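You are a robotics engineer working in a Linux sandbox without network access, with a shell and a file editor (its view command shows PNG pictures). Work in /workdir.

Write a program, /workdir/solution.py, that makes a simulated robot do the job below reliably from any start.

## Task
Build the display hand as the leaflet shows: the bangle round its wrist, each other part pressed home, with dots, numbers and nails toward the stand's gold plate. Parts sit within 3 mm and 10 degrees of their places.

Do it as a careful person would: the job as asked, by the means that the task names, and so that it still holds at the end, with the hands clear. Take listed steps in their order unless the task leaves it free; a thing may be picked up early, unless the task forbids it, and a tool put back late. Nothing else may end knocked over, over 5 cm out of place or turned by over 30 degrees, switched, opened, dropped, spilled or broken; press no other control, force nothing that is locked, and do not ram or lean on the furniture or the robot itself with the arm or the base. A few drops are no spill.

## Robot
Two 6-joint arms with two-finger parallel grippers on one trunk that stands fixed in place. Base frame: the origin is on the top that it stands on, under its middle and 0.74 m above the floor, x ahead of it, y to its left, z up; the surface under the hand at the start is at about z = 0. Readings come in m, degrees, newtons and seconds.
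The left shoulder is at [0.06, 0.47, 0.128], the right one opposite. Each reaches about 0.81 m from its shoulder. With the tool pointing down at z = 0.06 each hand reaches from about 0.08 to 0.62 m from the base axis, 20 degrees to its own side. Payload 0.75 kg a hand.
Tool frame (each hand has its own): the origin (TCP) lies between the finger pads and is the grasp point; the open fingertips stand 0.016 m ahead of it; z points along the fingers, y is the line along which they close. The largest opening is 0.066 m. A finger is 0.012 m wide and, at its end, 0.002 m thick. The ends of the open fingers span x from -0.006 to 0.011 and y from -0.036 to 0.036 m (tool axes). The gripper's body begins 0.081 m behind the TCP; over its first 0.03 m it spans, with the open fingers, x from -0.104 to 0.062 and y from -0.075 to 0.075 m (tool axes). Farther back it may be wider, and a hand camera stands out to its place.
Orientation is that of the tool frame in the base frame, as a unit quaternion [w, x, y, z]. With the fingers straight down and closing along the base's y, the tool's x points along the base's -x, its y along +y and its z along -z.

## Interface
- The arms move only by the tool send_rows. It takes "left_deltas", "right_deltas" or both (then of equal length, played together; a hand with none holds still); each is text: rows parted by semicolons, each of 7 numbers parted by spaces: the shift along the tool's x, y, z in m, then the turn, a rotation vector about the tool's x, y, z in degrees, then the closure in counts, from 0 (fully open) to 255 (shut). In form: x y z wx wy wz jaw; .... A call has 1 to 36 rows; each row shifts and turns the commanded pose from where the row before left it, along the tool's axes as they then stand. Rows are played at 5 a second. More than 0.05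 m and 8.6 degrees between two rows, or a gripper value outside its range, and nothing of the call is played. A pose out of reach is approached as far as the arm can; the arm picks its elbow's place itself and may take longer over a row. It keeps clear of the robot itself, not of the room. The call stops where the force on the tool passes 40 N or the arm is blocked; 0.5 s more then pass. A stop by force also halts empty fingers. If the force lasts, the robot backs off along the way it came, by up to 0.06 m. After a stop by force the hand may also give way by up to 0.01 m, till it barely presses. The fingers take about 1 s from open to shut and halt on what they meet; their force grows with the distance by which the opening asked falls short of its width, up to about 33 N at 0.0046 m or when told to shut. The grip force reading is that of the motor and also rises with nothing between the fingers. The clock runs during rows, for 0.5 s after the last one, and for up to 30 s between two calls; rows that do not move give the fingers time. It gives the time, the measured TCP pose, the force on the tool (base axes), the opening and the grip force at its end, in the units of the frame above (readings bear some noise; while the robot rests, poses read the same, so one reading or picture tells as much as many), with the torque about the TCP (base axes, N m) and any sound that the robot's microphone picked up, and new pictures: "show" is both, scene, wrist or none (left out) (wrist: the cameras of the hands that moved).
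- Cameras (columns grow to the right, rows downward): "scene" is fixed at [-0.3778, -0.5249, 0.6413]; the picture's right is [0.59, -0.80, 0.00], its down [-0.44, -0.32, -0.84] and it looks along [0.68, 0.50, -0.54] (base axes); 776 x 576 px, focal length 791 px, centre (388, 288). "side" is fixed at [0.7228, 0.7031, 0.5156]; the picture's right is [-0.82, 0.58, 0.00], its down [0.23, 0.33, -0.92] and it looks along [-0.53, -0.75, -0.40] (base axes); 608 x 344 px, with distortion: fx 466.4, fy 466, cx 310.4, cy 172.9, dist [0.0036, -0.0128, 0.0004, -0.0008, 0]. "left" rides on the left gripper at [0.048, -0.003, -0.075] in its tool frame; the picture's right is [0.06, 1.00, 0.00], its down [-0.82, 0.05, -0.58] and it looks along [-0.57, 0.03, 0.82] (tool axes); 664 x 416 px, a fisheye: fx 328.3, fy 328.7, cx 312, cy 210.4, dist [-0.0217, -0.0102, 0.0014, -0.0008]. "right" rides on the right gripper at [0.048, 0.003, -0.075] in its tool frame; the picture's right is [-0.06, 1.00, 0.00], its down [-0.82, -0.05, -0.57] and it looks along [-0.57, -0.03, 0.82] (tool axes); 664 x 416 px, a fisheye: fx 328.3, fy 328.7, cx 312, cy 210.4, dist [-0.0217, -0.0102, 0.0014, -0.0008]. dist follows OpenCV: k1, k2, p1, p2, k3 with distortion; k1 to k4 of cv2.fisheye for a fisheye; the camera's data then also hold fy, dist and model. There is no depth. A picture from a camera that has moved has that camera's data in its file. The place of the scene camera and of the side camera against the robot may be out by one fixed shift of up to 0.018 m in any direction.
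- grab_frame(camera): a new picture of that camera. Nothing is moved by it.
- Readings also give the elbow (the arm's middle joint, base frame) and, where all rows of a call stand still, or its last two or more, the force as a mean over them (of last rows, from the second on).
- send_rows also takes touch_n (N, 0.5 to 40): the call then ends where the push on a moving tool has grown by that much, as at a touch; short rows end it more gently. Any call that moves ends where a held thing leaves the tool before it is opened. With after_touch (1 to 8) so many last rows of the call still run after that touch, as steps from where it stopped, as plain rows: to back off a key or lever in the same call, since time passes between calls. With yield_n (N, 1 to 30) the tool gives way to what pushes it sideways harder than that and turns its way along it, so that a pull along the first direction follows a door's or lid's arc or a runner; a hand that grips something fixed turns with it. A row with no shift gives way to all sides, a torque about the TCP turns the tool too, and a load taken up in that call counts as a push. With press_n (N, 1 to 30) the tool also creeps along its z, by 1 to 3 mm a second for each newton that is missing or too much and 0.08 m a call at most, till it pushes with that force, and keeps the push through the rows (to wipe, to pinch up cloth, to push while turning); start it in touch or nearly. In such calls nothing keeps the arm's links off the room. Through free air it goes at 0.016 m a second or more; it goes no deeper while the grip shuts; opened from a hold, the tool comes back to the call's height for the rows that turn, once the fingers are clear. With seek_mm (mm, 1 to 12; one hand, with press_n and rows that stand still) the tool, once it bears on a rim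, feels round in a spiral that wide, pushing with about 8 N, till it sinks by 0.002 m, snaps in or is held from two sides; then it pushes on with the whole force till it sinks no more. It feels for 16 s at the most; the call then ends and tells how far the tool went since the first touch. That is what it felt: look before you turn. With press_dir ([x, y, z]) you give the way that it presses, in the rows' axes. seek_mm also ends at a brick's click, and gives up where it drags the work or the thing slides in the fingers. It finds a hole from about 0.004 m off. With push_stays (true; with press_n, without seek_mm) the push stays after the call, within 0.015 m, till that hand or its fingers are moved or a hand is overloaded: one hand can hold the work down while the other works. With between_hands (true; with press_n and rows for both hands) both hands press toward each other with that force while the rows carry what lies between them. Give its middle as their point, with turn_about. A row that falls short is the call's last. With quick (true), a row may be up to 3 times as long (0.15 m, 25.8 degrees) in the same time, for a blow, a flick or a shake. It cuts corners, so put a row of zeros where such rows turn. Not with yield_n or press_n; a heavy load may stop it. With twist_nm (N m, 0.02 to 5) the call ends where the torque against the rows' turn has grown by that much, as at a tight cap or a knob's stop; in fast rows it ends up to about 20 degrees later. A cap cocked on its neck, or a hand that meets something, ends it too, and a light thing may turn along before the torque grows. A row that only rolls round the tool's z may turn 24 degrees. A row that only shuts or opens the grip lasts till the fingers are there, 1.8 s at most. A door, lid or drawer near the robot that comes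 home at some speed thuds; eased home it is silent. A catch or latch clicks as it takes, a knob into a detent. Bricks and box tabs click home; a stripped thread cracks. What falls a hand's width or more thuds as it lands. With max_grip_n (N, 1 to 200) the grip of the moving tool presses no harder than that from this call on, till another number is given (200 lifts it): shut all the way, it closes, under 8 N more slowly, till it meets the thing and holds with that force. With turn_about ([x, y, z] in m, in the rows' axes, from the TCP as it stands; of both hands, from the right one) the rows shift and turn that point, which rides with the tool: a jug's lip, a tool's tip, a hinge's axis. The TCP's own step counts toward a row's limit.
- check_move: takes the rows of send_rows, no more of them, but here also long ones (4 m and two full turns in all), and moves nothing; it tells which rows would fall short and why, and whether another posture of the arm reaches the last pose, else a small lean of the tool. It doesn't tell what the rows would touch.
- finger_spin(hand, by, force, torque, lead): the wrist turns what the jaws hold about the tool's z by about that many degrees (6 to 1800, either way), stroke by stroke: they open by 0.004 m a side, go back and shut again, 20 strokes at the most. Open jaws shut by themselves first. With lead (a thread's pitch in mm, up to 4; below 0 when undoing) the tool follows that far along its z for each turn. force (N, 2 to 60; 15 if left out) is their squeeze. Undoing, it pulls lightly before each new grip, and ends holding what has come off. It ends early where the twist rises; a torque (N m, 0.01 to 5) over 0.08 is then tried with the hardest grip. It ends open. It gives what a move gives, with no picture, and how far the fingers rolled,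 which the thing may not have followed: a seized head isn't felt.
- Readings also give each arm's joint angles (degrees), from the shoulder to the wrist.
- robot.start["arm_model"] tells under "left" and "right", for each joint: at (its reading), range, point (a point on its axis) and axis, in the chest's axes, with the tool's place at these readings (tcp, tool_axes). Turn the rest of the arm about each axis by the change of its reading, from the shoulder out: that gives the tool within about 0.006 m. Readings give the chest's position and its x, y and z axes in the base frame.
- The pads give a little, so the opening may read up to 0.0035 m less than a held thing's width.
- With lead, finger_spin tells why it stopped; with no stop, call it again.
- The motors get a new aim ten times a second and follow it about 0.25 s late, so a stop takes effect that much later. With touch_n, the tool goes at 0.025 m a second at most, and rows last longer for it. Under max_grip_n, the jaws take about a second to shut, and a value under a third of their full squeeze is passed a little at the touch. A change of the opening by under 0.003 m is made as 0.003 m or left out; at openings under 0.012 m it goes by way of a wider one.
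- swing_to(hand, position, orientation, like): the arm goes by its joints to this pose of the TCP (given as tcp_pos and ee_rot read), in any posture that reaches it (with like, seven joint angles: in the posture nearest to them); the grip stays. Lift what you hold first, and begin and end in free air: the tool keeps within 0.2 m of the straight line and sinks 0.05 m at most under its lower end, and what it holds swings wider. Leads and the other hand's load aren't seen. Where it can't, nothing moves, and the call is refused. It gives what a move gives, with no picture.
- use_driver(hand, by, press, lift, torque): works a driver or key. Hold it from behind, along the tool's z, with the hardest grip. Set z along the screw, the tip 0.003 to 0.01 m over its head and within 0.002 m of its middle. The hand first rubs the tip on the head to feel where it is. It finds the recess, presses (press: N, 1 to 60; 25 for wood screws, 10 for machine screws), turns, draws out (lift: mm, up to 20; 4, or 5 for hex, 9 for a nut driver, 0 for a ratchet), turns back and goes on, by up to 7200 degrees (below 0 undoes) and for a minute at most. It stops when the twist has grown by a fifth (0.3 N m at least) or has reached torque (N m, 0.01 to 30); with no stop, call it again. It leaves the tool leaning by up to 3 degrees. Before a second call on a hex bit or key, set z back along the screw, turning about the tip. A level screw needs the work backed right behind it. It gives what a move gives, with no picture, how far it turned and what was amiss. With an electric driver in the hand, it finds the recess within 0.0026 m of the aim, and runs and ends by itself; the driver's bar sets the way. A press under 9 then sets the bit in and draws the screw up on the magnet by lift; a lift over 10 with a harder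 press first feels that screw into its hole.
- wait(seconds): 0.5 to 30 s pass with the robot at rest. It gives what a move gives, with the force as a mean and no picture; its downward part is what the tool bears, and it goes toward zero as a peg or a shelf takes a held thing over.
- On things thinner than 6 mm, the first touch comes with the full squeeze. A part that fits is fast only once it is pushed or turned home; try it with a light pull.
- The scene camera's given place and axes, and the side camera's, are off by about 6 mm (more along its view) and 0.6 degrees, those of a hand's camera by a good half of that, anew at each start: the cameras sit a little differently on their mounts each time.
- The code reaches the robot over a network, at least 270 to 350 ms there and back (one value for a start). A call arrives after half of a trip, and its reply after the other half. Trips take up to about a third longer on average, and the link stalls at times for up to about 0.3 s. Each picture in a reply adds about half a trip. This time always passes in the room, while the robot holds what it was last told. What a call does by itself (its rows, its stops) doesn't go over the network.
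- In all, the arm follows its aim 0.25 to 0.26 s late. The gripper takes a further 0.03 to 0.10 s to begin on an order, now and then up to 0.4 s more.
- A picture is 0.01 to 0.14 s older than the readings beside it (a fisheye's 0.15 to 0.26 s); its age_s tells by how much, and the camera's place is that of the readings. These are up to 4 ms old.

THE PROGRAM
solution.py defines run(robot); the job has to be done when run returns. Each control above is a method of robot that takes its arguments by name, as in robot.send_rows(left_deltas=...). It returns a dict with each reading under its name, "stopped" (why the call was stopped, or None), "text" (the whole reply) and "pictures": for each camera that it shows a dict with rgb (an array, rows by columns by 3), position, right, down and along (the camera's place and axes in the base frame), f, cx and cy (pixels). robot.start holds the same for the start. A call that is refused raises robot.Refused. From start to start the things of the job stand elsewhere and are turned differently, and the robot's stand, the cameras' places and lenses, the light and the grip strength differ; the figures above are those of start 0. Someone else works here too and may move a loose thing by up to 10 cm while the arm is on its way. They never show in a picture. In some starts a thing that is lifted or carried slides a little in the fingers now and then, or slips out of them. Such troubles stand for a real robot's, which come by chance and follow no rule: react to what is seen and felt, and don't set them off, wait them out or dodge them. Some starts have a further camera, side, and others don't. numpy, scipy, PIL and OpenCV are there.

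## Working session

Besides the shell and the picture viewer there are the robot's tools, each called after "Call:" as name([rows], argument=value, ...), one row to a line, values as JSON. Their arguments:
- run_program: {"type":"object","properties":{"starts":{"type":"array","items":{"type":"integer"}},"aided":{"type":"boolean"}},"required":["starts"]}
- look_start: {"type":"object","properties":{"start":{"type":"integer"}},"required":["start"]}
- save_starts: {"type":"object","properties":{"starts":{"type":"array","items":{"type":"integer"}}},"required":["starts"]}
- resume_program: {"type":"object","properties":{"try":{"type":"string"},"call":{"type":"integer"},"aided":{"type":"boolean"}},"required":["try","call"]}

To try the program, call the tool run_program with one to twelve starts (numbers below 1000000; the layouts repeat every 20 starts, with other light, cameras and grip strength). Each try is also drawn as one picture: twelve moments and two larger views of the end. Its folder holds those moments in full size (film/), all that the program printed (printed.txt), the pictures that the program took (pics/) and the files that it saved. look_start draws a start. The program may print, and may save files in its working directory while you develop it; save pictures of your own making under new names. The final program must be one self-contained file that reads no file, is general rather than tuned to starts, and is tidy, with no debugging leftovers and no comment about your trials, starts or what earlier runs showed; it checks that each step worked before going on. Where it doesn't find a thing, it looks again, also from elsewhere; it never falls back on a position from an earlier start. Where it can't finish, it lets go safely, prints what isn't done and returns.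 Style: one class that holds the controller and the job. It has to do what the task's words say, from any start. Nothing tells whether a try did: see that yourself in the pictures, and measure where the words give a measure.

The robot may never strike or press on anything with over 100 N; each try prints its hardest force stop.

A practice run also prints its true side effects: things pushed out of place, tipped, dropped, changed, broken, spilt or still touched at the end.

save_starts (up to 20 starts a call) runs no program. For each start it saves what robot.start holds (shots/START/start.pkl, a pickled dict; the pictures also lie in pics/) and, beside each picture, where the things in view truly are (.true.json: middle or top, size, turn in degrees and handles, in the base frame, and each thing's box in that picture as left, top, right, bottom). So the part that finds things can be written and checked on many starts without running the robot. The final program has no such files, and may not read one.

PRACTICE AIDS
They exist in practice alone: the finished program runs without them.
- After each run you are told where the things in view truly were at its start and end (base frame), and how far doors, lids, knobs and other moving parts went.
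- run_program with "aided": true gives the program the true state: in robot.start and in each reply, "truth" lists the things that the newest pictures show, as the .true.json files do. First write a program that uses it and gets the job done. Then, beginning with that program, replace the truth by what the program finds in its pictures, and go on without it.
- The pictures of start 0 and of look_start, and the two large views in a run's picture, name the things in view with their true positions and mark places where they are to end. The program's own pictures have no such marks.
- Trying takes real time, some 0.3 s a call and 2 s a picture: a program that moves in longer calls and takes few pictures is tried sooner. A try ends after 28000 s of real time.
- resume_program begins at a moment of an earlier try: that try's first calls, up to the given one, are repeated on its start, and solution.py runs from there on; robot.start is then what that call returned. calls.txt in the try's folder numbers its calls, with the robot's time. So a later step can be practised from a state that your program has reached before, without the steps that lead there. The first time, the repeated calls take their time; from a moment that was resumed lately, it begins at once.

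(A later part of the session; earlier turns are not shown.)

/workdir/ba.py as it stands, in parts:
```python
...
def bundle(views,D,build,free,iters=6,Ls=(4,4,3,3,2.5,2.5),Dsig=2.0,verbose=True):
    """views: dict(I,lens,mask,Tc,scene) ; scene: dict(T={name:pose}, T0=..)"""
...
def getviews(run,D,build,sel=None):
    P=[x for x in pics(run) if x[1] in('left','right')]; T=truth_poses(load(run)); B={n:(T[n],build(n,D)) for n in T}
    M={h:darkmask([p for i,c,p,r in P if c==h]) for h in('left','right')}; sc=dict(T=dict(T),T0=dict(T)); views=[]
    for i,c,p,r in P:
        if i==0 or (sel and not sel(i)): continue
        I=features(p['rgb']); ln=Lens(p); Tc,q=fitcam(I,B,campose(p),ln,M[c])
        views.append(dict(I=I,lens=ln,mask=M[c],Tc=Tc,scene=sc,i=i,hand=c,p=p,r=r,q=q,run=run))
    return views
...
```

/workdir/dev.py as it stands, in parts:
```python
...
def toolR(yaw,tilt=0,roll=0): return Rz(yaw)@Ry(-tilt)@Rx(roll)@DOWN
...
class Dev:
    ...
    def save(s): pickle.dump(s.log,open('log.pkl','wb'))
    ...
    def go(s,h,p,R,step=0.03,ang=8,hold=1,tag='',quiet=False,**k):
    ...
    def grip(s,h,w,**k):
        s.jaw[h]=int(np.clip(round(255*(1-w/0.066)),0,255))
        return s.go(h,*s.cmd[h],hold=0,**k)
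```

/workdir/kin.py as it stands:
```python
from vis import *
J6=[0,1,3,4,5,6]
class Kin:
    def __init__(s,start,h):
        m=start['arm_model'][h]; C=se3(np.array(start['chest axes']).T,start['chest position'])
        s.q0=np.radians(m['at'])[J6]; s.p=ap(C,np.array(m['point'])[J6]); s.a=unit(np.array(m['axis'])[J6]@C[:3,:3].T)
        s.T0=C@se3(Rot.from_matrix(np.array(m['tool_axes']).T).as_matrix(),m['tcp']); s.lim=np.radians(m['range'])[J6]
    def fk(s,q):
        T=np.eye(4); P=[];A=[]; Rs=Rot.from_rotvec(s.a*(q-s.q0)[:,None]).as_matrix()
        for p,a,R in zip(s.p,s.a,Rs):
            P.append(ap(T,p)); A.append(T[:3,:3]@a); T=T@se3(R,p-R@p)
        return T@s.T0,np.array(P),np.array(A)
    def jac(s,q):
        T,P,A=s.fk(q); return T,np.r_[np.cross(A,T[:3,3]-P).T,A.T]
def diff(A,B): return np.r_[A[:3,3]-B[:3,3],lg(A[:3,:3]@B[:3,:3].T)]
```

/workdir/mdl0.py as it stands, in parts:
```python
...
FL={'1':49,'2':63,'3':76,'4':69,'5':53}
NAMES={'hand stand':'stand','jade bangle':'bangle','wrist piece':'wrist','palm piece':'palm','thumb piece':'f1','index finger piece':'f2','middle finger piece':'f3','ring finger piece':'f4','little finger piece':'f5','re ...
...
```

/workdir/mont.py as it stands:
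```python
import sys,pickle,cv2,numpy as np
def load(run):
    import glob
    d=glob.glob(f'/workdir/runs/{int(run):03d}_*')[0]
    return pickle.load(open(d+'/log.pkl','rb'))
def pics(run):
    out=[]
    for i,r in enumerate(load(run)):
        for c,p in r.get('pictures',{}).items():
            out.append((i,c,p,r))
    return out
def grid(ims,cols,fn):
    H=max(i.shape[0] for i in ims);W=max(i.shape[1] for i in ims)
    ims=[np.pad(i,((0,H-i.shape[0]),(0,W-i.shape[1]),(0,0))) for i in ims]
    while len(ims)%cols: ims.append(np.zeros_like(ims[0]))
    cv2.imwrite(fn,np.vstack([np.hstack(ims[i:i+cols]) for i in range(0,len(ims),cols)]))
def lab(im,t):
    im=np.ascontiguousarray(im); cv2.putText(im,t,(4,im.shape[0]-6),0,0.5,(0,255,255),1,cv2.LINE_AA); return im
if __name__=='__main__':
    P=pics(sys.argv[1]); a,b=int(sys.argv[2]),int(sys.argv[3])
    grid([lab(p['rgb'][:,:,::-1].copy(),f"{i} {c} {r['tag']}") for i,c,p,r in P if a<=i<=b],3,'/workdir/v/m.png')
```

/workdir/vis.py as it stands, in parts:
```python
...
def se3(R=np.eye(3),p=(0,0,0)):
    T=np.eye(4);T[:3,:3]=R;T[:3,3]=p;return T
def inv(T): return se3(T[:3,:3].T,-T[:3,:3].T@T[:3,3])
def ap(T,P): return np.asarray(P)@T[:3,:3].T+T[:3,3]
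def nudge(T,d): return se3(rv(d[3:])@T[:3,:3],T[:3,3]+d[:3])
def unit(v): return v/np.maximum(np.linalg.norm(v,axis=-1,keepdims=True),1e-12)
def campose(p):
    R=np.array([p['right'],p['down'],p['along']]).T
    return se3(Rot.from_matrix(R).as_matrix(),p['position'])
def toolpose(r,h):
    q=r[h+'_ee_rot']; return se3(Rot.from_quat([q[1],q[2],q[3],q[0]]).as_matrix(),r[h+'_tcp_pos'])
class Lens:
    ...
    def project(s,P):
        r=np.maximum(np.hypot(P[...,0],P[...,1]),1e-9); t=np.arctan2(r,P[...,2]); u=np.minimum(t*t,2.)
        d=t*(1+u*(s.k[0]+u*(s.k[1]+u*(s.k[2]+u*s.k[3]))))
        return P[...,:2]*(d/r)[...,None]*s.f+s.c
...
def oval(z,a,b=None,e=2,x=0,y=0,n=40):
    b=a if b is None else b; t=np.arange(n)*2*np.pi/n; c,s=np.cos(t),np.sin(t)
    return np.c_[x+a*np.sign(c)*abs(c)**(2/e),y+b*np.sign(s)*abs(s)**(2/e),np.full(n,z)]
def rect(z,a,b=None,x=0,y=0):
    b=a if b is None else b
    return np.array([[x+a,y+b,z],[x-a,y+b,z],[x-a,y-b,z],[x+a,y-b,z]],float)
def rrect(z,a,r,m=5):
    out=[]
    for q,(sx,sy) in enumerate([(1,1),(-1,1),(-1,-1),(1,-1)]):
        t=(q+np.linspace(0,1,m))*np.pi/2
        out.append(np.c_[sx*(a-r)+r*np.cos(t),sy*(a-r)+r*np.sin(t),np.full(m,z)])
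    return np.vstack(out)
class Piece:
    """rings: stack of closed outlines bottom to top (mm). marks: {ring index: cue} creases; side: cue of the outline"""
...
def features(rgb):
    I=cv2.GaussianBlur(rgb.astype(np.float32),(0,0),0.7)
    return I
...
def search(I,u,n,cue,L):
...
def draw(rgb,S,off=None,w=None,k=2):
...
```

View /workdir/v/m.png

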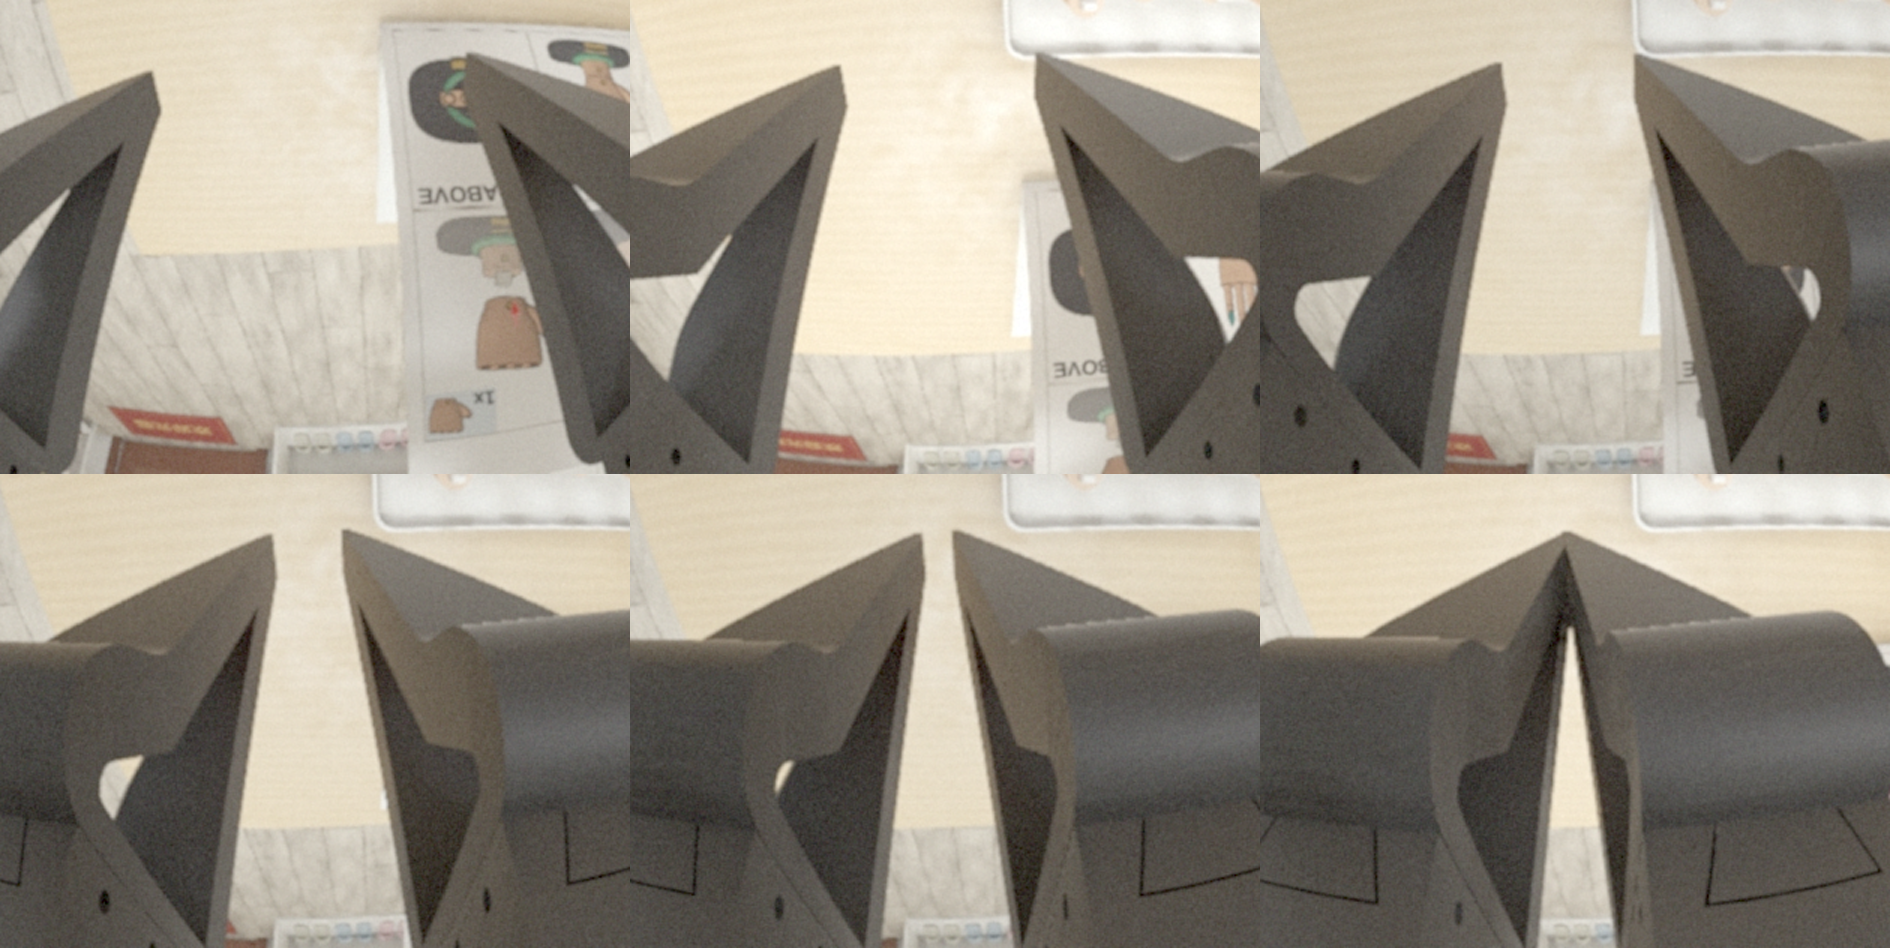

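```bash
cd /workdir && cat > solution.py <<'EOF'
import sys; sys.path.insert(0,'/workdir')
from dev import *
def run(robot):
    d=Dev(robot); T=d.T
    C=lambda n:np.array(T[n]['centre'])
    def view(h,tgt,yaw,tilt,back,tag,roll=0):
        R=toolR(yaw,tilt,roll)
        u=np.array([-0.40,0,0.917]); cam=np.array([0.048,0,-0.075])
        p=np.array(tgt)-R@(cam+u*(0.089+back))
        p[2]=max(p[2],0.125)
        if tag in('nails','stand','wrist','bangle') and back<0.1: p[2]=min(p[2],0.125); 
        d.go(h,p,R,show='wrist',tag=tag,hold=3,quiet=True)
    try:
        st=C('hand stand'); pa=C('palm piece'); wr=C('wrist piece'); ba=C('jade bangle'); li=C('little finger piece'); pu=C('purple nail tip')
        h='left'
        view(h,(pa+wr)/2,0,0,0.17,'tray far')
        for w in (0.045,0.025,0.012,0.066): d.grip(h,w,show='wrist',tag='jaw',quiet=True)
        view(h,pa+[0,0,0.0],0,40,0.09,'palm')
        view(h,pa+[0,0,0.0],-40,40,0.09,'palm')
        view(h,pa+[0,0,0.0],-90,40,0.09,'palm')
        view(h,pa+[0,0,0.04],-90,0,0.05,'palm')
        view(h,pa+[0,0,0.04],-160,0,0.05,'palm')
        view(h,wr,-90,20,0.08,'wrist')
        view(h,ba,-30,0,0.09,'bangle')
        view(h,st,-60,0,0.14,'stand')
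        view(h,st,-60,35,0.1,'stand')
        view(h,st,-130,0,0.09,'stand')
        view(h,st,0,0,0.09,'stand')
        view(h,st,-60,0,0.2,'stand')
        view(h,st,-60,0,0.17,'stand')
        view(h,st,-60,0,0.2,'stand')
        d.go(h,[0.3,0.35,0.22],toolR(0))
        h='right'
        view(h,(li+pu)/2,0,0,0.17,'ftray far')
        for w in (0.045,0.025,0.012,0.066): d.grip(h,w,show='wrist',tag='jaw',quiet=True)
        view(h,li+[0,0,0.02],0,35,0.09,'fingers')
        view(h,pu,0,10,0.09,'nails')
        view(h,pu,90,20,0.09,'nails')
        view(h,li+[0,0,0.02],90,0,0.08,'fingers')
        view(h,li+[0,0,0.02],50,20,0.09,'fingers')
        view(h,li+[0,0,0.02],-80,0,0.09,'fingers')
        view(h,(li+pu)/2,0,0,0.17,'ftray far')
        view(h,st,60,0,0.14,'stand')
        view(h,st,60,35,0.1,'stand')
        view(h,st,60,25,0.22,'stand')
        view(h,st,60,25,0.19,'stand')
        view(h,st,60,25,0.22,'stand')
        view(h,st,120,10,0.12,'stand')
    finally: d.save()
EOF
```

```text
(no output)
```

Call:
run_program(starts=[1,9,14,17], aided=true)

```text
start 1: the program ran to its end; ended at 101 s after 38 calls; force stops 0; side effects: none; picture: runs/005_start1/film.png
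truly, at the start (base frame, m): hand stand middle [0.264, -0.015, 0.017], turned -160.0 degrees; jade bangle middle [0.22, 0.286, 0.01], turned -80.0 degrees; wrist piece middle [0.236, 0.187, 0.032], turned -80.0 degrees; palm piece middle [0.331, 0.256, 0.046], turned -80.0 degrees; thumb piece middle [0.336, -0.267, 0.031], turned -77.0 degrees; index finger piece middle [0.312, -0.158, 0.038], turned -77.0 degrees; middle finger piece middle [0.344, -0.303, 0.044], turned -77.0 degrees; ring finger piece middle [0.32, -0.195, 0.041], turned -77.0 degrees; little finger piece middle [0.328, -0.231, 0.033], turned -77.0 degrees; red nail tip middle [0.232, -0.214, 0.021], turned -77.0 degrees; pink nail tip middle [0.256, -0.323, 0.021], turned -77.0 degrees; gold nail tip middle [0.224, -0.178, 0.021], turned -77.0 degrees; purple nail tip middle [0.24, -0.25, 0.021], turned -77.0 degrees; teal nail tip middle [0.248, -0.287, 0.021], turned -77.0 degrees; grey hand part tray middle [0.272, 0.246, 0.006], turned -80.0 degrees; white finger tray middle [0.279, -0.242, 0.009], turned -77.0 degrees
truly, at the end (base frame, m): hand stand middle [0.264, -0.015, 0.017], turned -160.0 degrees; jade bangle middle [0.22, 0.286, 0.01], turned -80.0 degrees; wrist piece middle [0.236, 0.187, 0.032], turned -80.0 degrees; palm piece middle [0.331, 0.256, 0.046], turned -80.0 degrees; thumb piece middle [0.336, -0.267, 0.031], turned -77.0 degrees; index finger piece middle [0.312, -0.158, 0.038], turned -77.0 degrees; middle finger piece middle [0.344, -0.303, 0.044], turned -77.0 degrees; ring finger piece middle [0.32, -0.195, 0.041], turned -77.0 degrees; little finger piece middle [0.328, -0.231, 0.033], turned -77.0 degrees; red nail tip middle [0.232, -0.214, 0.021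], turned -77.0 degrees; pink nail tip middle [0.256, -0.323, 0.021], turned -77.0 degrees; gold nail tip middle [0.224, -0.178, 0.021], turned -77.0 degrees; purple nail tip middle [0.24, -0.25, 0.021], turned -77.0 degrees; teal nail tip middle [0.248, -0.287, 0.021], turned -77.0 degrees; white finger tray middle [0.279, -0.242, 0.009], turned -77.0 degrees; grey hand part tray middle [0.272, 0.246, 0.006], turned -80.0 degrees
 left 55.0 err [0.3 1.7 0. ] [-0.6 -0.2  0. ] F [4.9, -2.4, 2.7] w 0.0656 None

start 9: the program ran to its end; ended at 104 s after 38 calls; force stops 0; side effects: none; picture: runs/005_start9/film.png
truly, at the start (base frame, m): hand stand middle [0.288, 0.046, 0.017], turned 130.0 degrees; jade bangle middle [0.278, 0.365, 0.01], turned -100.0 degrees; wrist piece middle [0.261, 0.266, 0.032], turned -100.0 degrees; palm piece middle [0.373, 0.299, 0.046], turned -100.0 degrees; thumb piece middle [0.368, -0.229, 0.031], turned -85.0 degrees; index finger piece middle [0.359, -0.119, 0.038], turned -85.0 degrees; middle finger piece middle [0.372, -0.266, 0.044], turned -85.0 degrees; ring finger piece middle [0.362, -0.155, 0.041], turned -85.0 degrees; little finger piece middle [0.365, -0.192, 0.033], turned -85.0 degrees; red nail tip middle [0.272, -0.163, 0.021], turned -85.0 degrees; pink nail tip middle [0.281, -0.274, 0.021], turned -85.0 degrees; gold nail tip middle [0.268, -0.126, 0.021], turned -85.0 degrees; purple nail tip middle [0.275, -0.2, 0.021], turned -85.0 degrees; teal nail tip middle [0.278, -0.237, 0.021], turned -85.0 degrees; white finger tray middle [0.315, -0.197, 0.009], turned -85.0 degrees; display hand leaflet middle [0.587, -0.081, 0.133], turned -102.0 degrees
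truly, at the end (base frame, m): hand stand middle [0.288, 0.046, 0.017], turned 130.0 degrees; jade bangle middle [0.278, 0.365, 0.01], turned -100.0 degrees; wrist piece middle [0.261, 0.266, 0.032], turned -100.0 degrees; palm piece middle [0.373, 0.299, 0.046], turned -100.0 degrees; thumb piece middle [0.368, -0.229, 0.031], turned -85.0 degrees; index finger piece middle [0.359, -0.119, 0.038], turned -85.0 degrees; middle finger piece middle [0.372, -0.266, 0.044], turned -85.0 degrees; ring finger piece middle [0.362, -0.155, 0.041], turned -85.0 degrees; little finger piece middle [0.365, -0.192, 0.033], turned -85.0 degrees; red nail tip middle [0.272, -0.163, 0.021], turned -85.0 degrees; pink nail tip middle [0.281, -0.274, 0.021], turned -85.0 degrees; gold nail tip middle [0.268, -0.126, 0.021], turned -85.0 degrees; purple nail tip middle [0.275, -0.2, 0.021], turned -85.0 degrees; teal nail tip middle [0.278, -0.237, 0.021], turned -85.0 degrees; grey hand part tray middle [0.314, 0.31, 0.006], turned -100.0 degrees; white finger tray middle [0.315, -0.197, 0.009], turned -85.0 degrees
 left 56.4 err [ 0.9 -0.8 -2.4] [-0.3  0.1 -0.3] F [5.6, -2.9, 1.2] w 0.0661 None

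start 14: the program ran to its end; ended at 104 s after 38 calls; force stops 0; side effects: none; picture: runs/005_start14/film.png
truly, at the start (base frame, m): hand stand middle [0.209, -0.007, 0.017], turned -168.0 degrees; jade bangle middle [0.229, 0.304, 0.01], turned -95.0 degrees; wrist piece middle [0.221, 0.204, 0.032], turned -95.0 degrees; palm piece middle [0.33, 0.247, 0.046], turned -95.0 degrees; thumb piece middle [0.307, -0.292, 0.031], turned -95.0 degrees; index finger piece middle [0.316, -0.181, 0.038], turned -95.0 degrees; middle finger piece middle [0.304, -0.329, 0.044], turned -95.0 degrees; ring finger piece middle [0.313, -0.218, 0.041], turned -95.0 degrees; little finger piece middle [0.31, -0.255, 0.033], turned -95.0 degrees; red nail tip middle [0.223, -0.21, 0.021], turned -95.0 degrees; pink nail tip middle [0.213, -0.321, 0.021], turned -95.0 degrees; gold nail tip middle [0.226, -0.173, 0.021], turned -95.0 degrees; purple nail tip middle [0.22, -0.247, 0.021], turned -95.0 degrees; teal nail tip middle [0.217, -0.284, 0.021], turned -95.0 degrees; white finger tray middle [0.26, -0.251, 0.009], turned -95.0 degrees; display hand leaflet middle [0.529, -0.212, 0.133], turned -82.0 degrees
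truly, at the end (base frame, m): hand stand middle [0.209, -0.007, 0.017], turned -168.0 degrees; jade bangle middle [0.229, 0.304, 0.01], turned -95.0 degrees; wrist piece middle [0.221, 0.204, 0.032], turned -95.0 degrees; palm piece middle [0.33, 0.247, 0.046], turned -95.0 degrees; thumb piece middle [0.307, -0.292, 0.031], turned -95.0 degrees; index finger piece middle [0.316, -0.181, 0.038], turned -95.0 degrees; middle finger piece middle [0.304, -0.329, 0.044], turned -95.0 degrees; ring finger piece middle [0.313, -0.218, 0.041], turned -95.0 degrees; little finger piece middle [0.31, -0.255, 0.033], turned -95.0 degrees; red nail tip middle [0.223, -0.21, 0.021], turned -95.0 degrees; pink nail tip middle [0.213, -0.321, 0.021], turned -95.0 degrees; gold nail tip middle [0.226, -0.173, 0.021], turned -95.0 degrees; purple nail tip middle [0.22, -0.247, 0.021], turned -95.0 degrees; teal nail tip middle [0.217, -0.284, 0.021], turned -95.0 degrees; white finger tray middle [0.26, -0.251, 0.009], turned -95.0 degrees; grey hand part tray middle [0.27, 0.253, 0.006], turned -95.0 degrees
 left 56.3 err [-0.6  0.6 -1.7] [-0.7 -0.1  0. ] F [5.4, -3.2, 1.2] w 0.0658 None

start 17: the program ran to its end; ended at 107 s after 38 calls; force stops 0; side effects: none; picture: runs/005_start17/film.png
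truly, at the start (base frame, m): hand stand middle [0.315, -0.038, 0.017], turned -129.0 degrees; jade bangle middle [0.281, 0.268, 0.01], turned -90.0 degrees; wrist piece middle [0.28, 0.169, 0.032], turned -90.0 degrees; palm piece middle [0.386, 0.219, 0.046], turned -90.0 degrees; thumb piece middle [0.372, -0.332, 0.031], turned -89.0 degrees; index finger piece middle [0.37, -0.221, 0.038], turned -89.0 degrees; middle finger piece middle [0.373, -0.369, 0.044], turned -89.0 degrees; ring finger piece middle [0.371, -0.258, 0.041], turned -89.0 degrees; little finger piece middle [0.372, -0.295, 0.033], turned -89.0 degrees; red nail tip middle [0.28, -0.26, 0.021], turned -89.0 degrees; pink nail tip middle [0.282, -0.371, 0.021], turned -89.0 degrees; gold nail tip middle [0.28, -0.223, 0.021], turned -89.0 degrees; purple nail tip middle [0.281, -0.297, 0.021], turned -89.0 degrees; teal nail tip middle [0.282, -0.334, 0.021], turned -89.0 degrees; pink staff t-shirt middle [0.484, 0.446, 0.049], its own corners (two of the hem, then the upper outer ends) [[0.608, 0.451, 0.013], [0.472, 0.449, 0.005], [0.585, 0.521, 0.005], [0.558, 0.384, 0.005]], the middle of its top edge [0.347, 0.477, 0.006], 12% lying open; shirt basket middle [0.475, 0.45, 0.035], turned -90.0 degrees
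truly, at the end (base frame, m): hand stand middle [0.315, -0.038, 0.017], turned -129.0 degrees; jade bangle middle [0.281, 0.268, 0.01], turned -90.0 degrees; wrist piece middle [0.28, 0.169, 0.032], turned -90.0 degrees; palm piece middle [0.386, 0.219, 0.046], turned -90.0 degrees; thumb piece middle [0.372, -0.332, 0.031], turned -89.0 degrees; index finger piece middle [0.37, -0.221, 0.038], turned -89.0 degrees; middle finger piece middle [0.373, -0.369, 0.044], turned -89.0 degrees; ring finger piece middle [0.371, -0.258, 0.041], turned -89.0 degrees; little finger piece middle [0.372, -0.295, 0.033], turned -89.0 degrees; red nail tip middle [0.28, -0.26, 0.021], turned -89.0 degrees; pink nail tip middle [0.282, -0.371, 0.021], turned -89.0 degrees; gold nail tip middle [0.28, -0.223, 0.021], turned -89.0 degrees; purple nail tip middle [0.281, -0.297, 0.021], turned -89.0 degrees; teal nail tip middle [0.282, -0.334, 0.021], turned -89.0 degrees; white finger tray middle [0.322, -0.296, 0.009], turned -89.0 degrees; grey hand part tray middle [0.326, 0.22, 0.006], turned -90.0 degrees
 left 58.1 err [ 0.3 -3.9 -1.6] [ 0.5 -0.3 -0.1] F [4.8, -2.1, 1.2] w 0.0656 None
```

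```bash
ls /workdir/runs
```

```text
002_start3
003_start3
004_start3
005_start1
005_start14
005_start17
005_start9
```

```bash
cd /workdir && python3 - <<'EOF'
import re
s=open('mont.py').read()
s=s.replace("""    d=glob.glob(f'/workdir/runs/{int(run):03d}_*')[0]""","""    a=str(run).split('_'); d=glob.glob(f'/workdir/runs/{int(a[0]):03d}_'+('start'+a[1] if len(a)>1 else '*'))[0]""")
open('mont.py','w').write(s)
EOF
cat > jaw.py <<'EOF'
from kin import *; from mont import *
from scipy.optimize import least_squares
np.set_printoptions(precision=2,suppress=True,linewidth=200)
# jaw edges (mm), +y jaw, y from the half opening
def edges(g,w):
    z0,xa,xb,t0,i0,xc,ic,xd,td=g
    A=np.array([xb,i0,z0]);B=np.array([xa,i0,z0]);C=np.array([xc,ic,-40]);O=np.array([xb,t0,z0]);E=np.array([xd,td,-10])
    P=[];Q=[]
    for a,b,fr in((A,B,np.linspace(.2,.8,6)),(B,C,np.linspace(.03,.9,40)),(E,O,np.linspace(.15,.95,25))):
        P.append(a+(b-a)*fr[:,None]); Q.append(np.tile(unit(b-a),(len(fr),1)))
    P=np.vstack(P)+[0,w*500,0];Q=np.vstack(Q)
    return np.vstack([P,P*[1,-1,1]])/1000,np.vstack([Q,-Q*[1,-1,1]])
def mount(log,h):
    Ms=[inv(toolpose(r,h))@campose(r['pictures'][h]) for r in log if h in r['pictures']]
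    return se3(Rot.from_matrix([m[:3,:3] for m in Ms]).mean().as_matrix(),np.mean([m[:3,3] for m in Ms],0))
if __name__=='__main__':
  sets=[]
  for run in('5_1','5_9','5_14','5_17'):
    log=load(run)
    for h in('left','right'):
        R=[r for r in log if h in r['pictures'] and r['tag'] in('jaw','tray far','ftray far')][:5]
        sets.append(dict(M=mount(log,h),V=[(features(r['pictures'][h]['rgb']),Lens(r['pictures'][h]),r[h+'_width'],r['pictures'][h]['rgb']) for r in R],n=run+h))
  g0=np.array([16,-6,6,2,0,-14,2,11,16.]); x=np.r_[g0,np.zeros(6*len(sets))]
  def proj(x,k,v):
      P,Q=edges(x[:9],v[2]); Ti=inv(nudge(sets[k]['M'],x[9+6*k:15+6*k]*[.001,.001,.001,.01745,.01745,.01745]))
      return v[1].project(ap(Ti,P)),v[1].project(ap(Ti,P+Q*1e-4))
  for L in(25,20,12,8,4,3,2):
      obs=[]
      for k,s in enumerate(sets):
          for v in s['V']:
              u,u2=proj(x,k,v); t=unit(u2-u); n=np.c_[t[:,1],-t[:,0]]
              if (n[10]@[-1,0])<0: n=-n
              off,w=search(v[0],u,n,np.array(['dark']*len(u),object),L); obs.append((k,v,u+n*off[:,None],n,w))
      f=lambda x:np.concatenate([((proj(x,k,v)[0]-m)*n).sum(1)*w for k,v,m,n,w in obs]+[(x[:9]-g0)/[0.5,10,10,10,10,10,10,10,10],(x[9:].reshape(-1,6)/[3,3,3,.5,.5,.5]).ravel()])
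      o=least_squares(f,x,loss='soft_l1',f_scale=0.5,max_nfev=8); x=o.x; print(L,np.median(abs(o.fun)),x[:9])
  print(x[9:].reshape(-1,6)); print([s['M'][:3,3]*1000 for s in sets]); print([[v[2] for v in s['V']] for s in sets][:2])
  print(np.array([np.median(((proj(x,k,v)[0]-m)*n).sum(1)[6:46]) for k,v,m,n,w in obs]).reshape(-1,5))
  ims=[]
  for k,v,m,n,w in obs[0:4]+obs[15:19]:
      u=proj(x,k,v)[0]; ims.append(draw(v[3],dict(u=u,n=n),((m-u)*n).sum(1),w,2)[220:600,300:950])
  grid(ims,2,'v/m.png')
EOF
time python3 jaw.py
```

```text
25 1.0697805681410126 [ 16.27  -5.53   6.32   1.93   0.84 -15.38   3.14  10.79  15.72]
20 0.42132388464656045 [ 16.1   -3.86   6.58   1.3    0.41 -19.72   4.6   11.14  14.97]
12 0.13784291405739268 [ 16.03  -2.8    6.83   2.01   0.02 -23.02   5.64  12.2   12.99]
8 0.13472058422663788 [ 15.88  -2.77   6.93   1.81   0.03 -23.22   5.7   12.06  13.24]
4 0.13423041125574528 [ 15.88  -2.77   6.93   1.81   0.02 -23.25   5.71  12.06  13.26]
3 0.13349863517767102 [ 15.88  -2.77   6.93   1.81   0.02 -23.25   5.71  12.06  13.26]
2 0.1328469494625798 [ 15.88  -2.77   6.93   1.82   0.02 -23.25   5.71  12.06  13.26]
[[ 0.31 -2.19 -4.19 -0.43 -0.03  0.09]
 [-2.27 -2.47  0.96  0.44  0.05  0.02]
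 [ 0.25 -1.25  3.64 -0.39 -0.18  0.08]
 [ 0.28 -1.53  5.71 -0.03  0.44 -0.11]
 [ 1.66 -3.6   2.84 -0.04  0.18 -0.22]
 [-1.02  0.11  2.31 -0.19 -0.15  0.41]
 [ 0.55 -0.2  -3.49 -0.31 -0.07 -0.26]
 [-0.4   2.99  0.22 -0.16 -0.03  0.29]]
[array([ 47.01,  -1.3 , -74.24]), array([ 47.77,   3.19, -75.53]), array([ 47.02,  -1.36, -74.36]), array([ 47.66,   3.15, -75.54]), array([ 47.12,  -1.36, -74.29]), array([ 47.71,   3.19, -75.64]), array([ 46.99,  -1.41, -74.34]), array([ 47.75,   3.2 , -75.52])]
[[0.0659, 0.0451, 0.0251, 0.0119, 0.0656], [0.0659, 0.0451, 0.0251, 0.0119, 0.0659]]
[[ 0.15 -0.21 -0.23  0.15  0.16]
 [ 0.13 -0.18 -0.14  0.13 -0.18]
 [ 0.06  0.43 -0.14 -0.31  0.06]
 [-0.26  0.4  -0.25 -0.29 -0.05]
 [-0.09  0.1   0.14  0.17  0.16]
 [-0.25  0.13  0.06  0.14 -0.11]
 [ 0.03 -0.1  -0.06  0.    0.14]
 [-0.11  0.1   0.06  0.2  -0.13]]
real	0m10.637s
user	0m13.152s
sys	0m0.341s
```

View /workdir/v/m.png

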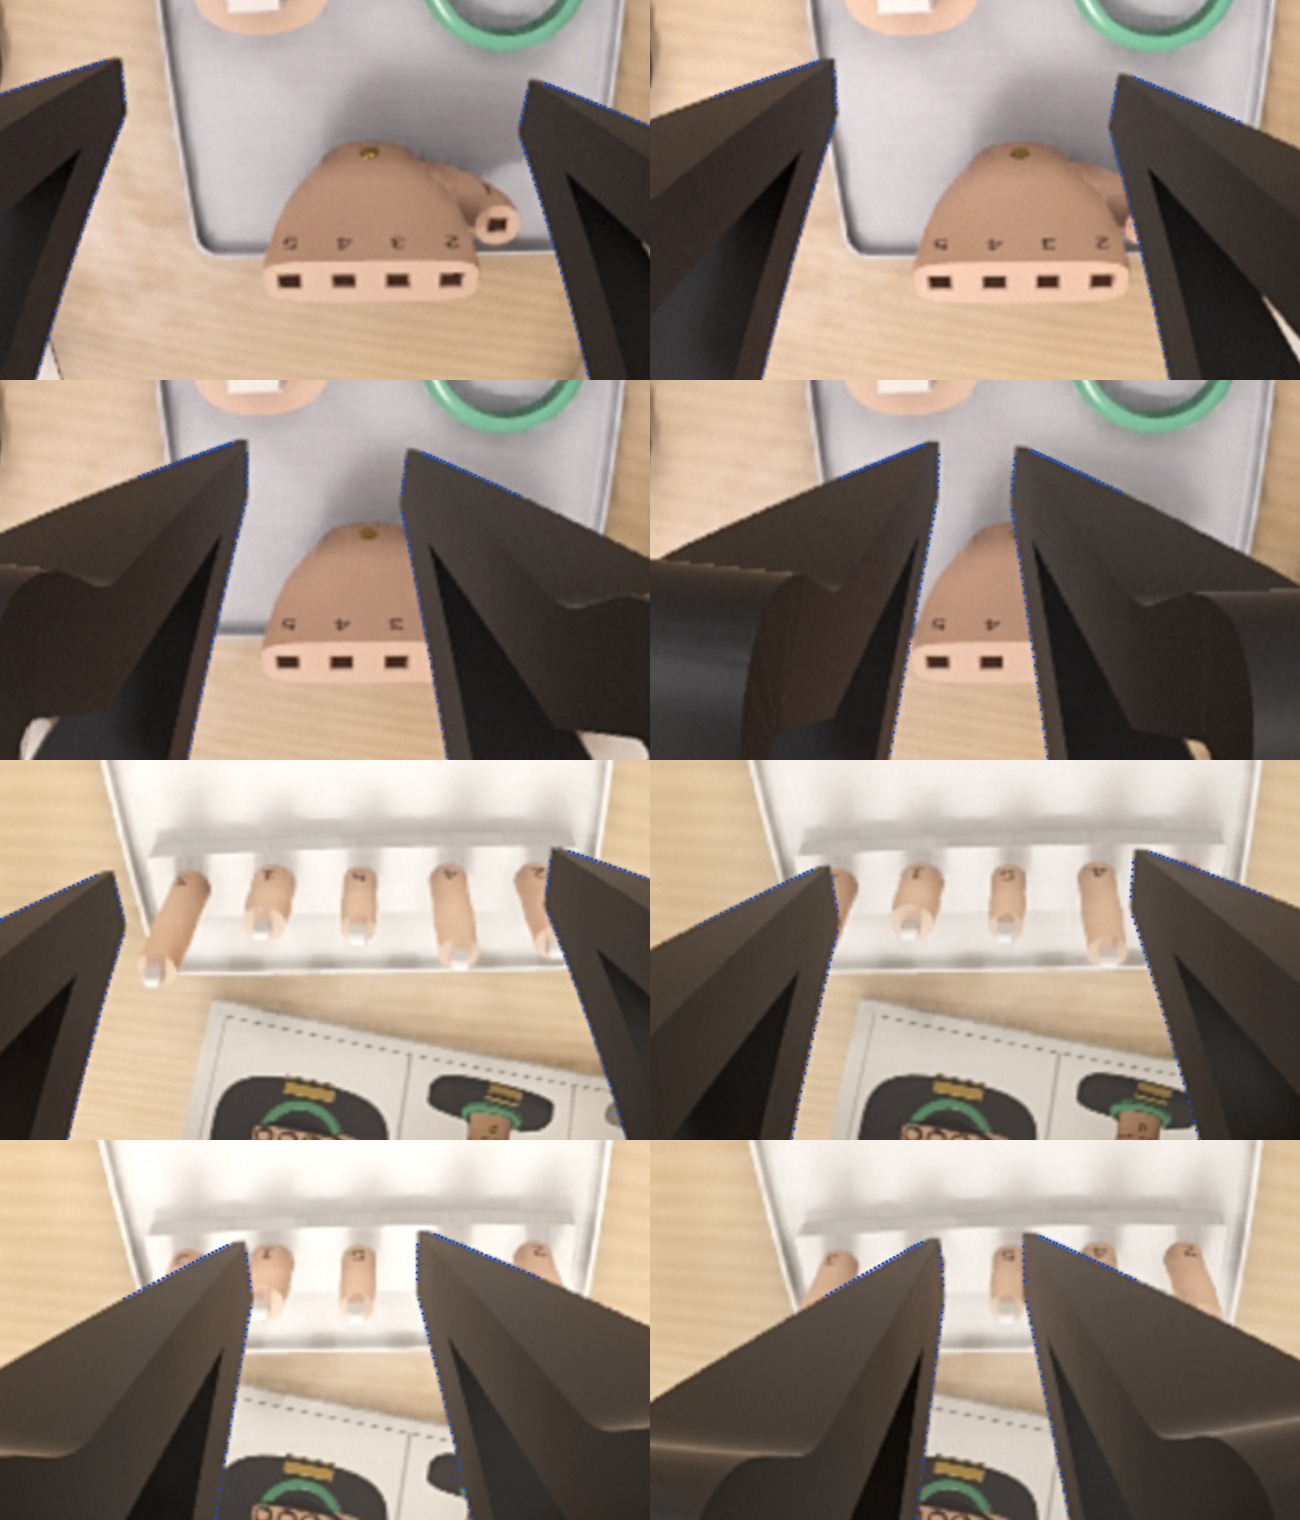

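```bash
cd /workdir && cat > mdl1.py <<'EOF'
from vis import *
from mdl0 import FL,NAMES,truth_poses,darkmask
D1=dict(sa=78.4,sb=56.5,se=2.86,sh=16,sr=1.5,sy=0.5,sb0=0,pa=9.5,pb=5.4,spy=0.5,ga=22.3,gy0=-52.2,gy1=-41.3,gz=17,spz=34,wpz=56,
 wa0=27.6,wb0=20.7,wam=26.6,wbm=19.7,wa1=26.06,wb1=19.02,we=2.27,wh=40,wy=0,br0=28.6,br1=38,bh=6,bk=0.,
 ta=105,tr=12.4,th=11.4,tb=101.4,ua=105,ur=13,uh=11,ub=101,
 qa=41.7,qb=10.2,qe=4.8,qx=11.3,h2=-20.6,h3=0,h4=21,h5=42,hs2=3.3,hs3=3.3,hs4=3.2,hs5=3.1,hs1=3.3,tx=-44.7,tz=46,trd=10.3,pe=2.3,pe2=3.2,pz=84)
PZ=[0,10,22,36,50,66]
for i,(a,b,x) in enumerate(zip([26,28,33,38,41,42],[18.5,18,17,16,14,12],[11]*6)): D1.update({f'pa{i}':a,f'pb{i}':b,f'px{i}':x})
TZ=[12,20,28,37]
for i,(a,b,x) in enumerate(zip([10,14,14,12],[10,13,13,11.5],[-18,-27,-35,-41])): D1.update({f'tA{i}':a,f'tB{i}':b,f'tX{i}':x})
for f,a,b,n in zip('12345',(9.2,7.8,8.2,7.6,6.9),(8.6,7.4,7.7,7.2,6.5),(8.3,7.25,7.36,6.9,6.3)):
    D1.update({f'f{f}r0':a,f'f{f}r1':b,f'f{f}m':(a+b)/2,f'f{f}n':(a+b)/2,f'n{f}r':n,f'f{f}L':FL[f],f'f{f}a':2.4})
D1.update(fz=10.2,fp=8.8,nz=12,nh=22,ny=1,fr=0,kz0=9,kz1=34,kw0=.45,kw1=.72,kw2=.7,kw3=.45,ky=0.2,kt=1.5,kl=0,rx=88,ry=12,rcy=45,rz=17,nb=0)
def peg(z0,z,d,y=0): return Piece([rect(z0,d['pa']+.8,d['pb']+.8,0,y),rect(z-1.5,d['pa']+.8,d['pb']+.8,0,y),rect(z,d['pa'],d['pb'],0,y)],None,{-1:'bright'})
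def build(name,d):
    g=type('D',(),d)
    if name=='stand':
        o=lambda z,k:oval(z,g.sa-k,g.sb-k,g.se,0,g.sy,n=64)
        return [Piece([o(0,g.sb0),o(g.sh-g.sr,0),o(g.sh,g.sr)],'dark'),
          peg(16,g.spz,d,g.spy),Piece([rect(g.gz,g.ga,(g.gy1-g.gy0)/2,0,(g.gy1+g.gy0)/2)],None,{0:'warm'})]
    if name=='wrist': return [Piece([oval(0,g.wa0,g.wb0,g.we,0,g.wy),oval(20,g.wam,g.wbm,g.we,0,g.wy),oval(g.wh,g.wa1,g.wb1,g.we,0,g.wy)],'skin',{-1:'bright'}),peg(40,g.wpz,d,g.wy)]
    if name=='bangle':
        t=np.linspace(-np.pi,np.pi,13); m=(g.br0+g.br1)/2; r=(g.br1-g.br0)/2
        return [Piece([oval(6+g.bh*np.sin(a),m+r*np.cos(a)-g.bk*np.sin(a)**2) for a in t],'green',solid=False,closed=True)]
    if name=='grey': return [Piece([rrect(0,g.tb,g.tr),rrect(g.th,g.ta,g.tr)],'pale',solid=False)]
    if name=='white': return [Piece([rrect(0,g.ub,g.ur),rrect(g.uh,g.ua,g.ur)],'pale',solid=False)]
    if name=='palm':
        E=[g.pe,g.pe,(g.pe+g.pe2)/2,g.pe2,g.pe2,(g.pe2+g.qe)/2]
        ps=[Piece([oval(z,d[f'pa{i}'],d[f'pb{i}'],E[i],d[f'px{i}']) for i,z in enumerate(PZ)]+[oval(g.pz,g.qa,g.qb,g.qe,g.qx)],'skin',{-1:'any'}),
            Piece([oval(z,d[f'tA{i}'],d[f'tB{i}'],2,d[f'tX{i}'],n=32) for i,z in enumerate(TZ)]+[oval(g.tz,g.trd,x=g.tx,n=32)],'skin',{-1:'any'})]
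        ps+=[Piece([rect(g.pz,d['hs'+k],x=d['h'+k])],None,{0:'dark'}) for k in'2345']+[Piece([rect(g.tz,g.hs1,x=g.tx)],None,{0:'dark'})]
        return ps
    if name[0]=='f':
        L=d[name+'L']; z0,z1=g.fz,L-g.fp
        return [Piece([oval(z0+(z1-z0)*k/3,d[name+r],n=32) for k,r in enumerate(('r0','m','n','r1'))],'warm'),Piece([rect(L-g.fp,d[name+'a']),rect(L,d[name+'a'])],'pale')]
    if name[0]=='n':
        r=d[name+'r']; t=np.linspace(0,1.5,7); Z=np.linspace(g.kz0,g.kz1,5)
        return [Piece([oval(0,r+g.nb,y=g.ny,n=32)]+[oval(g.nz+(g.nh-g.nz)*np.sin(a),r*np.cos(a),y=g.ny,n=32) for a in t],'warm'),
          Piece([oval(z,r*w,g.kt*k,2,0,g.ny-r-g.ky+g.kl*(z-20)/14,n=16) for z,w,k in zip(Z,(g.kw0,g.kw1,g.kw2,g.kw3,0.05),(.6,1,1,.8,.2))],'any')]
EOF
cat > ba1.py <<'EOF'
from ba import *
import mdl1
views=[]
for run in(4,'5_1','5_9','5_14','5_17'):
    V=getviews(run,mdl1.D1,mdl1.build,None); 
    V=[v for v in V if v['r']['tag']!='jaw']; print(run,[(v['i'],round(float(v['q']),2)) for v in V if v['q']<0.45]); views+=[v for v in V if v['q']>0.3]
free=[k for k in mdl1.D1 if k not in('ta','ua','sa','fr','rx','ry','rcy','rz')]
D=bundle(views,mdl1.D1,mdl1.build,free,Ls=(6,5,4,4,3,3,2.5,2.5))
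for v in views: v.pop('I')
pickle.dump((views,D),open('ba5.pkl','wb'))
EOF
time python3 ba1.py; cat > t4.py <<'EOF'
from t3 import *
views,D=pickle.load(open('ba5.pkl','rb'))
V=[v for v in views if v['run']=='5_9']
grid([lab(draw(v['p']['rgb'],v['S'],v['off'],v['w'],k=2)[:480,330:950],str(v['i'])) for v in V if v['i'] in(6,7,8,11,14,15,26,27,28)],3,'v/m.png')
EOF
python3 t4.py
```

```text
4 []
5_1 [(7, 0.15), (8, 0.11), (26, 0.21)]
5_9 [(28, 0.13)]
5_14 []
5_17 []
6 mad 0.293
5 mad 0.278
4 mad 0.267
4 mad 0.268
3 mad 0.258
3 mad 0.258
2.5 mad 0.25
2.5 mad 0.249
sb=56.03(0.02) se=2.95(0.00) sh=16.26(0.09) sr=1.14(0.10) sy=0.93(0.05) sb0=0.78(0.02) pa=10.34(0.03) pb=6.30(0.02) spy=0.95(0.06) ga=22.53(0.03) gy0=-51.51(0.06) gy1=-40.32(0.06) gz=17.77(0.04) spz=32.41(0.05) wpz=54.27(0.05) wa0=27.80(0.05) wb0=20.96(0.04) wam=25.94(0.10) wbm=19.19(0.05) wa1=26.17(0.04) wb1=19.09(0.03) we=2.25(0.01) wh=39.71(0.05) wy=0.09(0.06) br0=29.47(0.05) br1=38.21(0.02) bh=6.14(0.05) bk=2.49(0.06) tr=12.16(0.18) th=11.02(0.04) tb=100.65(0.09) ur=11.80(0.19) uh=11.53(0.06) ub=97.09(0.10) qa=41.90(0.04) qb=10.18(0.02) qe=4.75(0.05) qx=11.68(0.10) h2=-20.91(0.11) h3=0.14(0.11) h4=21.03(0.11) h5=42.38(0.11) hs2=3.06(0.03) hs3=3.14(0.04) hs4=3.14(0.04) hs5=3.39(0.04) hs1=3.34(0.04) tx=-44.47(0.10) tz=45.52(0.05) trd=10.32(0.02) pe=2.34(0.03) pe2=2.82(0.04) pz=83.46(0.04) pa0=25.65(0.12) pb0=19.05(0.05) px0=11.45(0.11) pa1=29.63(0.20) pb1=18.84(0.07) px1=10.86(0.16) pa2=39.42(0.25) pb2=17.67(0.07) px2=6.78(0.22) pa3=38.83(0.10) pb3=15.98(0.07) px3=11.21(0.12) pa4=41.08(0.07) pb4=14.37(0.08) px4=11.57(0.11) pa5=42.01(0.05) pb5=12.52(0.04) px5=11.36(0.10) tA0=13.28(1.08) tB0=14.28(0.14) tX0=-16.13(0.73) tA1=15.81(0.70) tB1=14.95(0.08) tX1=-23.94(0.53) tA2=16.30(0.53) tB2=13.91(0.09) tX2=-32.36(0.49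) tA3=13.60(0.20) tB3=11.83(0.07) tX3=-40.85(0.20) f1r0=9.34(0.03) f1r1=8.48(0.04) f1m=8.91(0.05) f1n=9.18(0.05) n1r=8.29(0.04) f1L=48.73(0.11) f1a=2.44(0.04) f2r0=7.95(0.04) f2r1=7.38(0.06) f2m=7.64(0.04) f2n=7.97(0.05) n2r=7.22(0.04) f2L=62.50(0.09) f2a=2.56(0.04) f3r0=8.28(0.04) f3r1=7.56(0.05) f3m=7.96(0.04) f3n=8.17(0.04) n3r=7.35(0.04) f3L=75.64(0.10) f3a=2.50(0.04) f4r0=7.78(0.04) f4r1=7.06(0.05) f4m=7.42(0.04) f4n=7.67(0.04) n4r=6.96(0.04) f4L=68.60(0.09) f4a=2.56(0.03) f5r0=7.03(0.04) f5r1=6.41(0.05) f5m=6.74(0.05) f5n=6.92(0.05) n5r=6.33(0.04) f5L=52.52(0.11) f5a=2.55(0.04) fz=10.91(0.07) fp=7.50(0.07) nz=12.15(0.27) nh=22.48(0.13) ny=0.64(0.05) kz0=8.19(0.16) kz1=33.75(0.11) kw0=0.41(0.02) kw1=0.79(0.01) kw2=0.74(0.01) kw3=0.58(0.01) ky=-1.48(0.05) kt=2.04(0.04) kl=-0.16(0.05) nb=-0.11(0.05)
real	0m54.433s
user	1m2.186s
sys	0m1.226s
```

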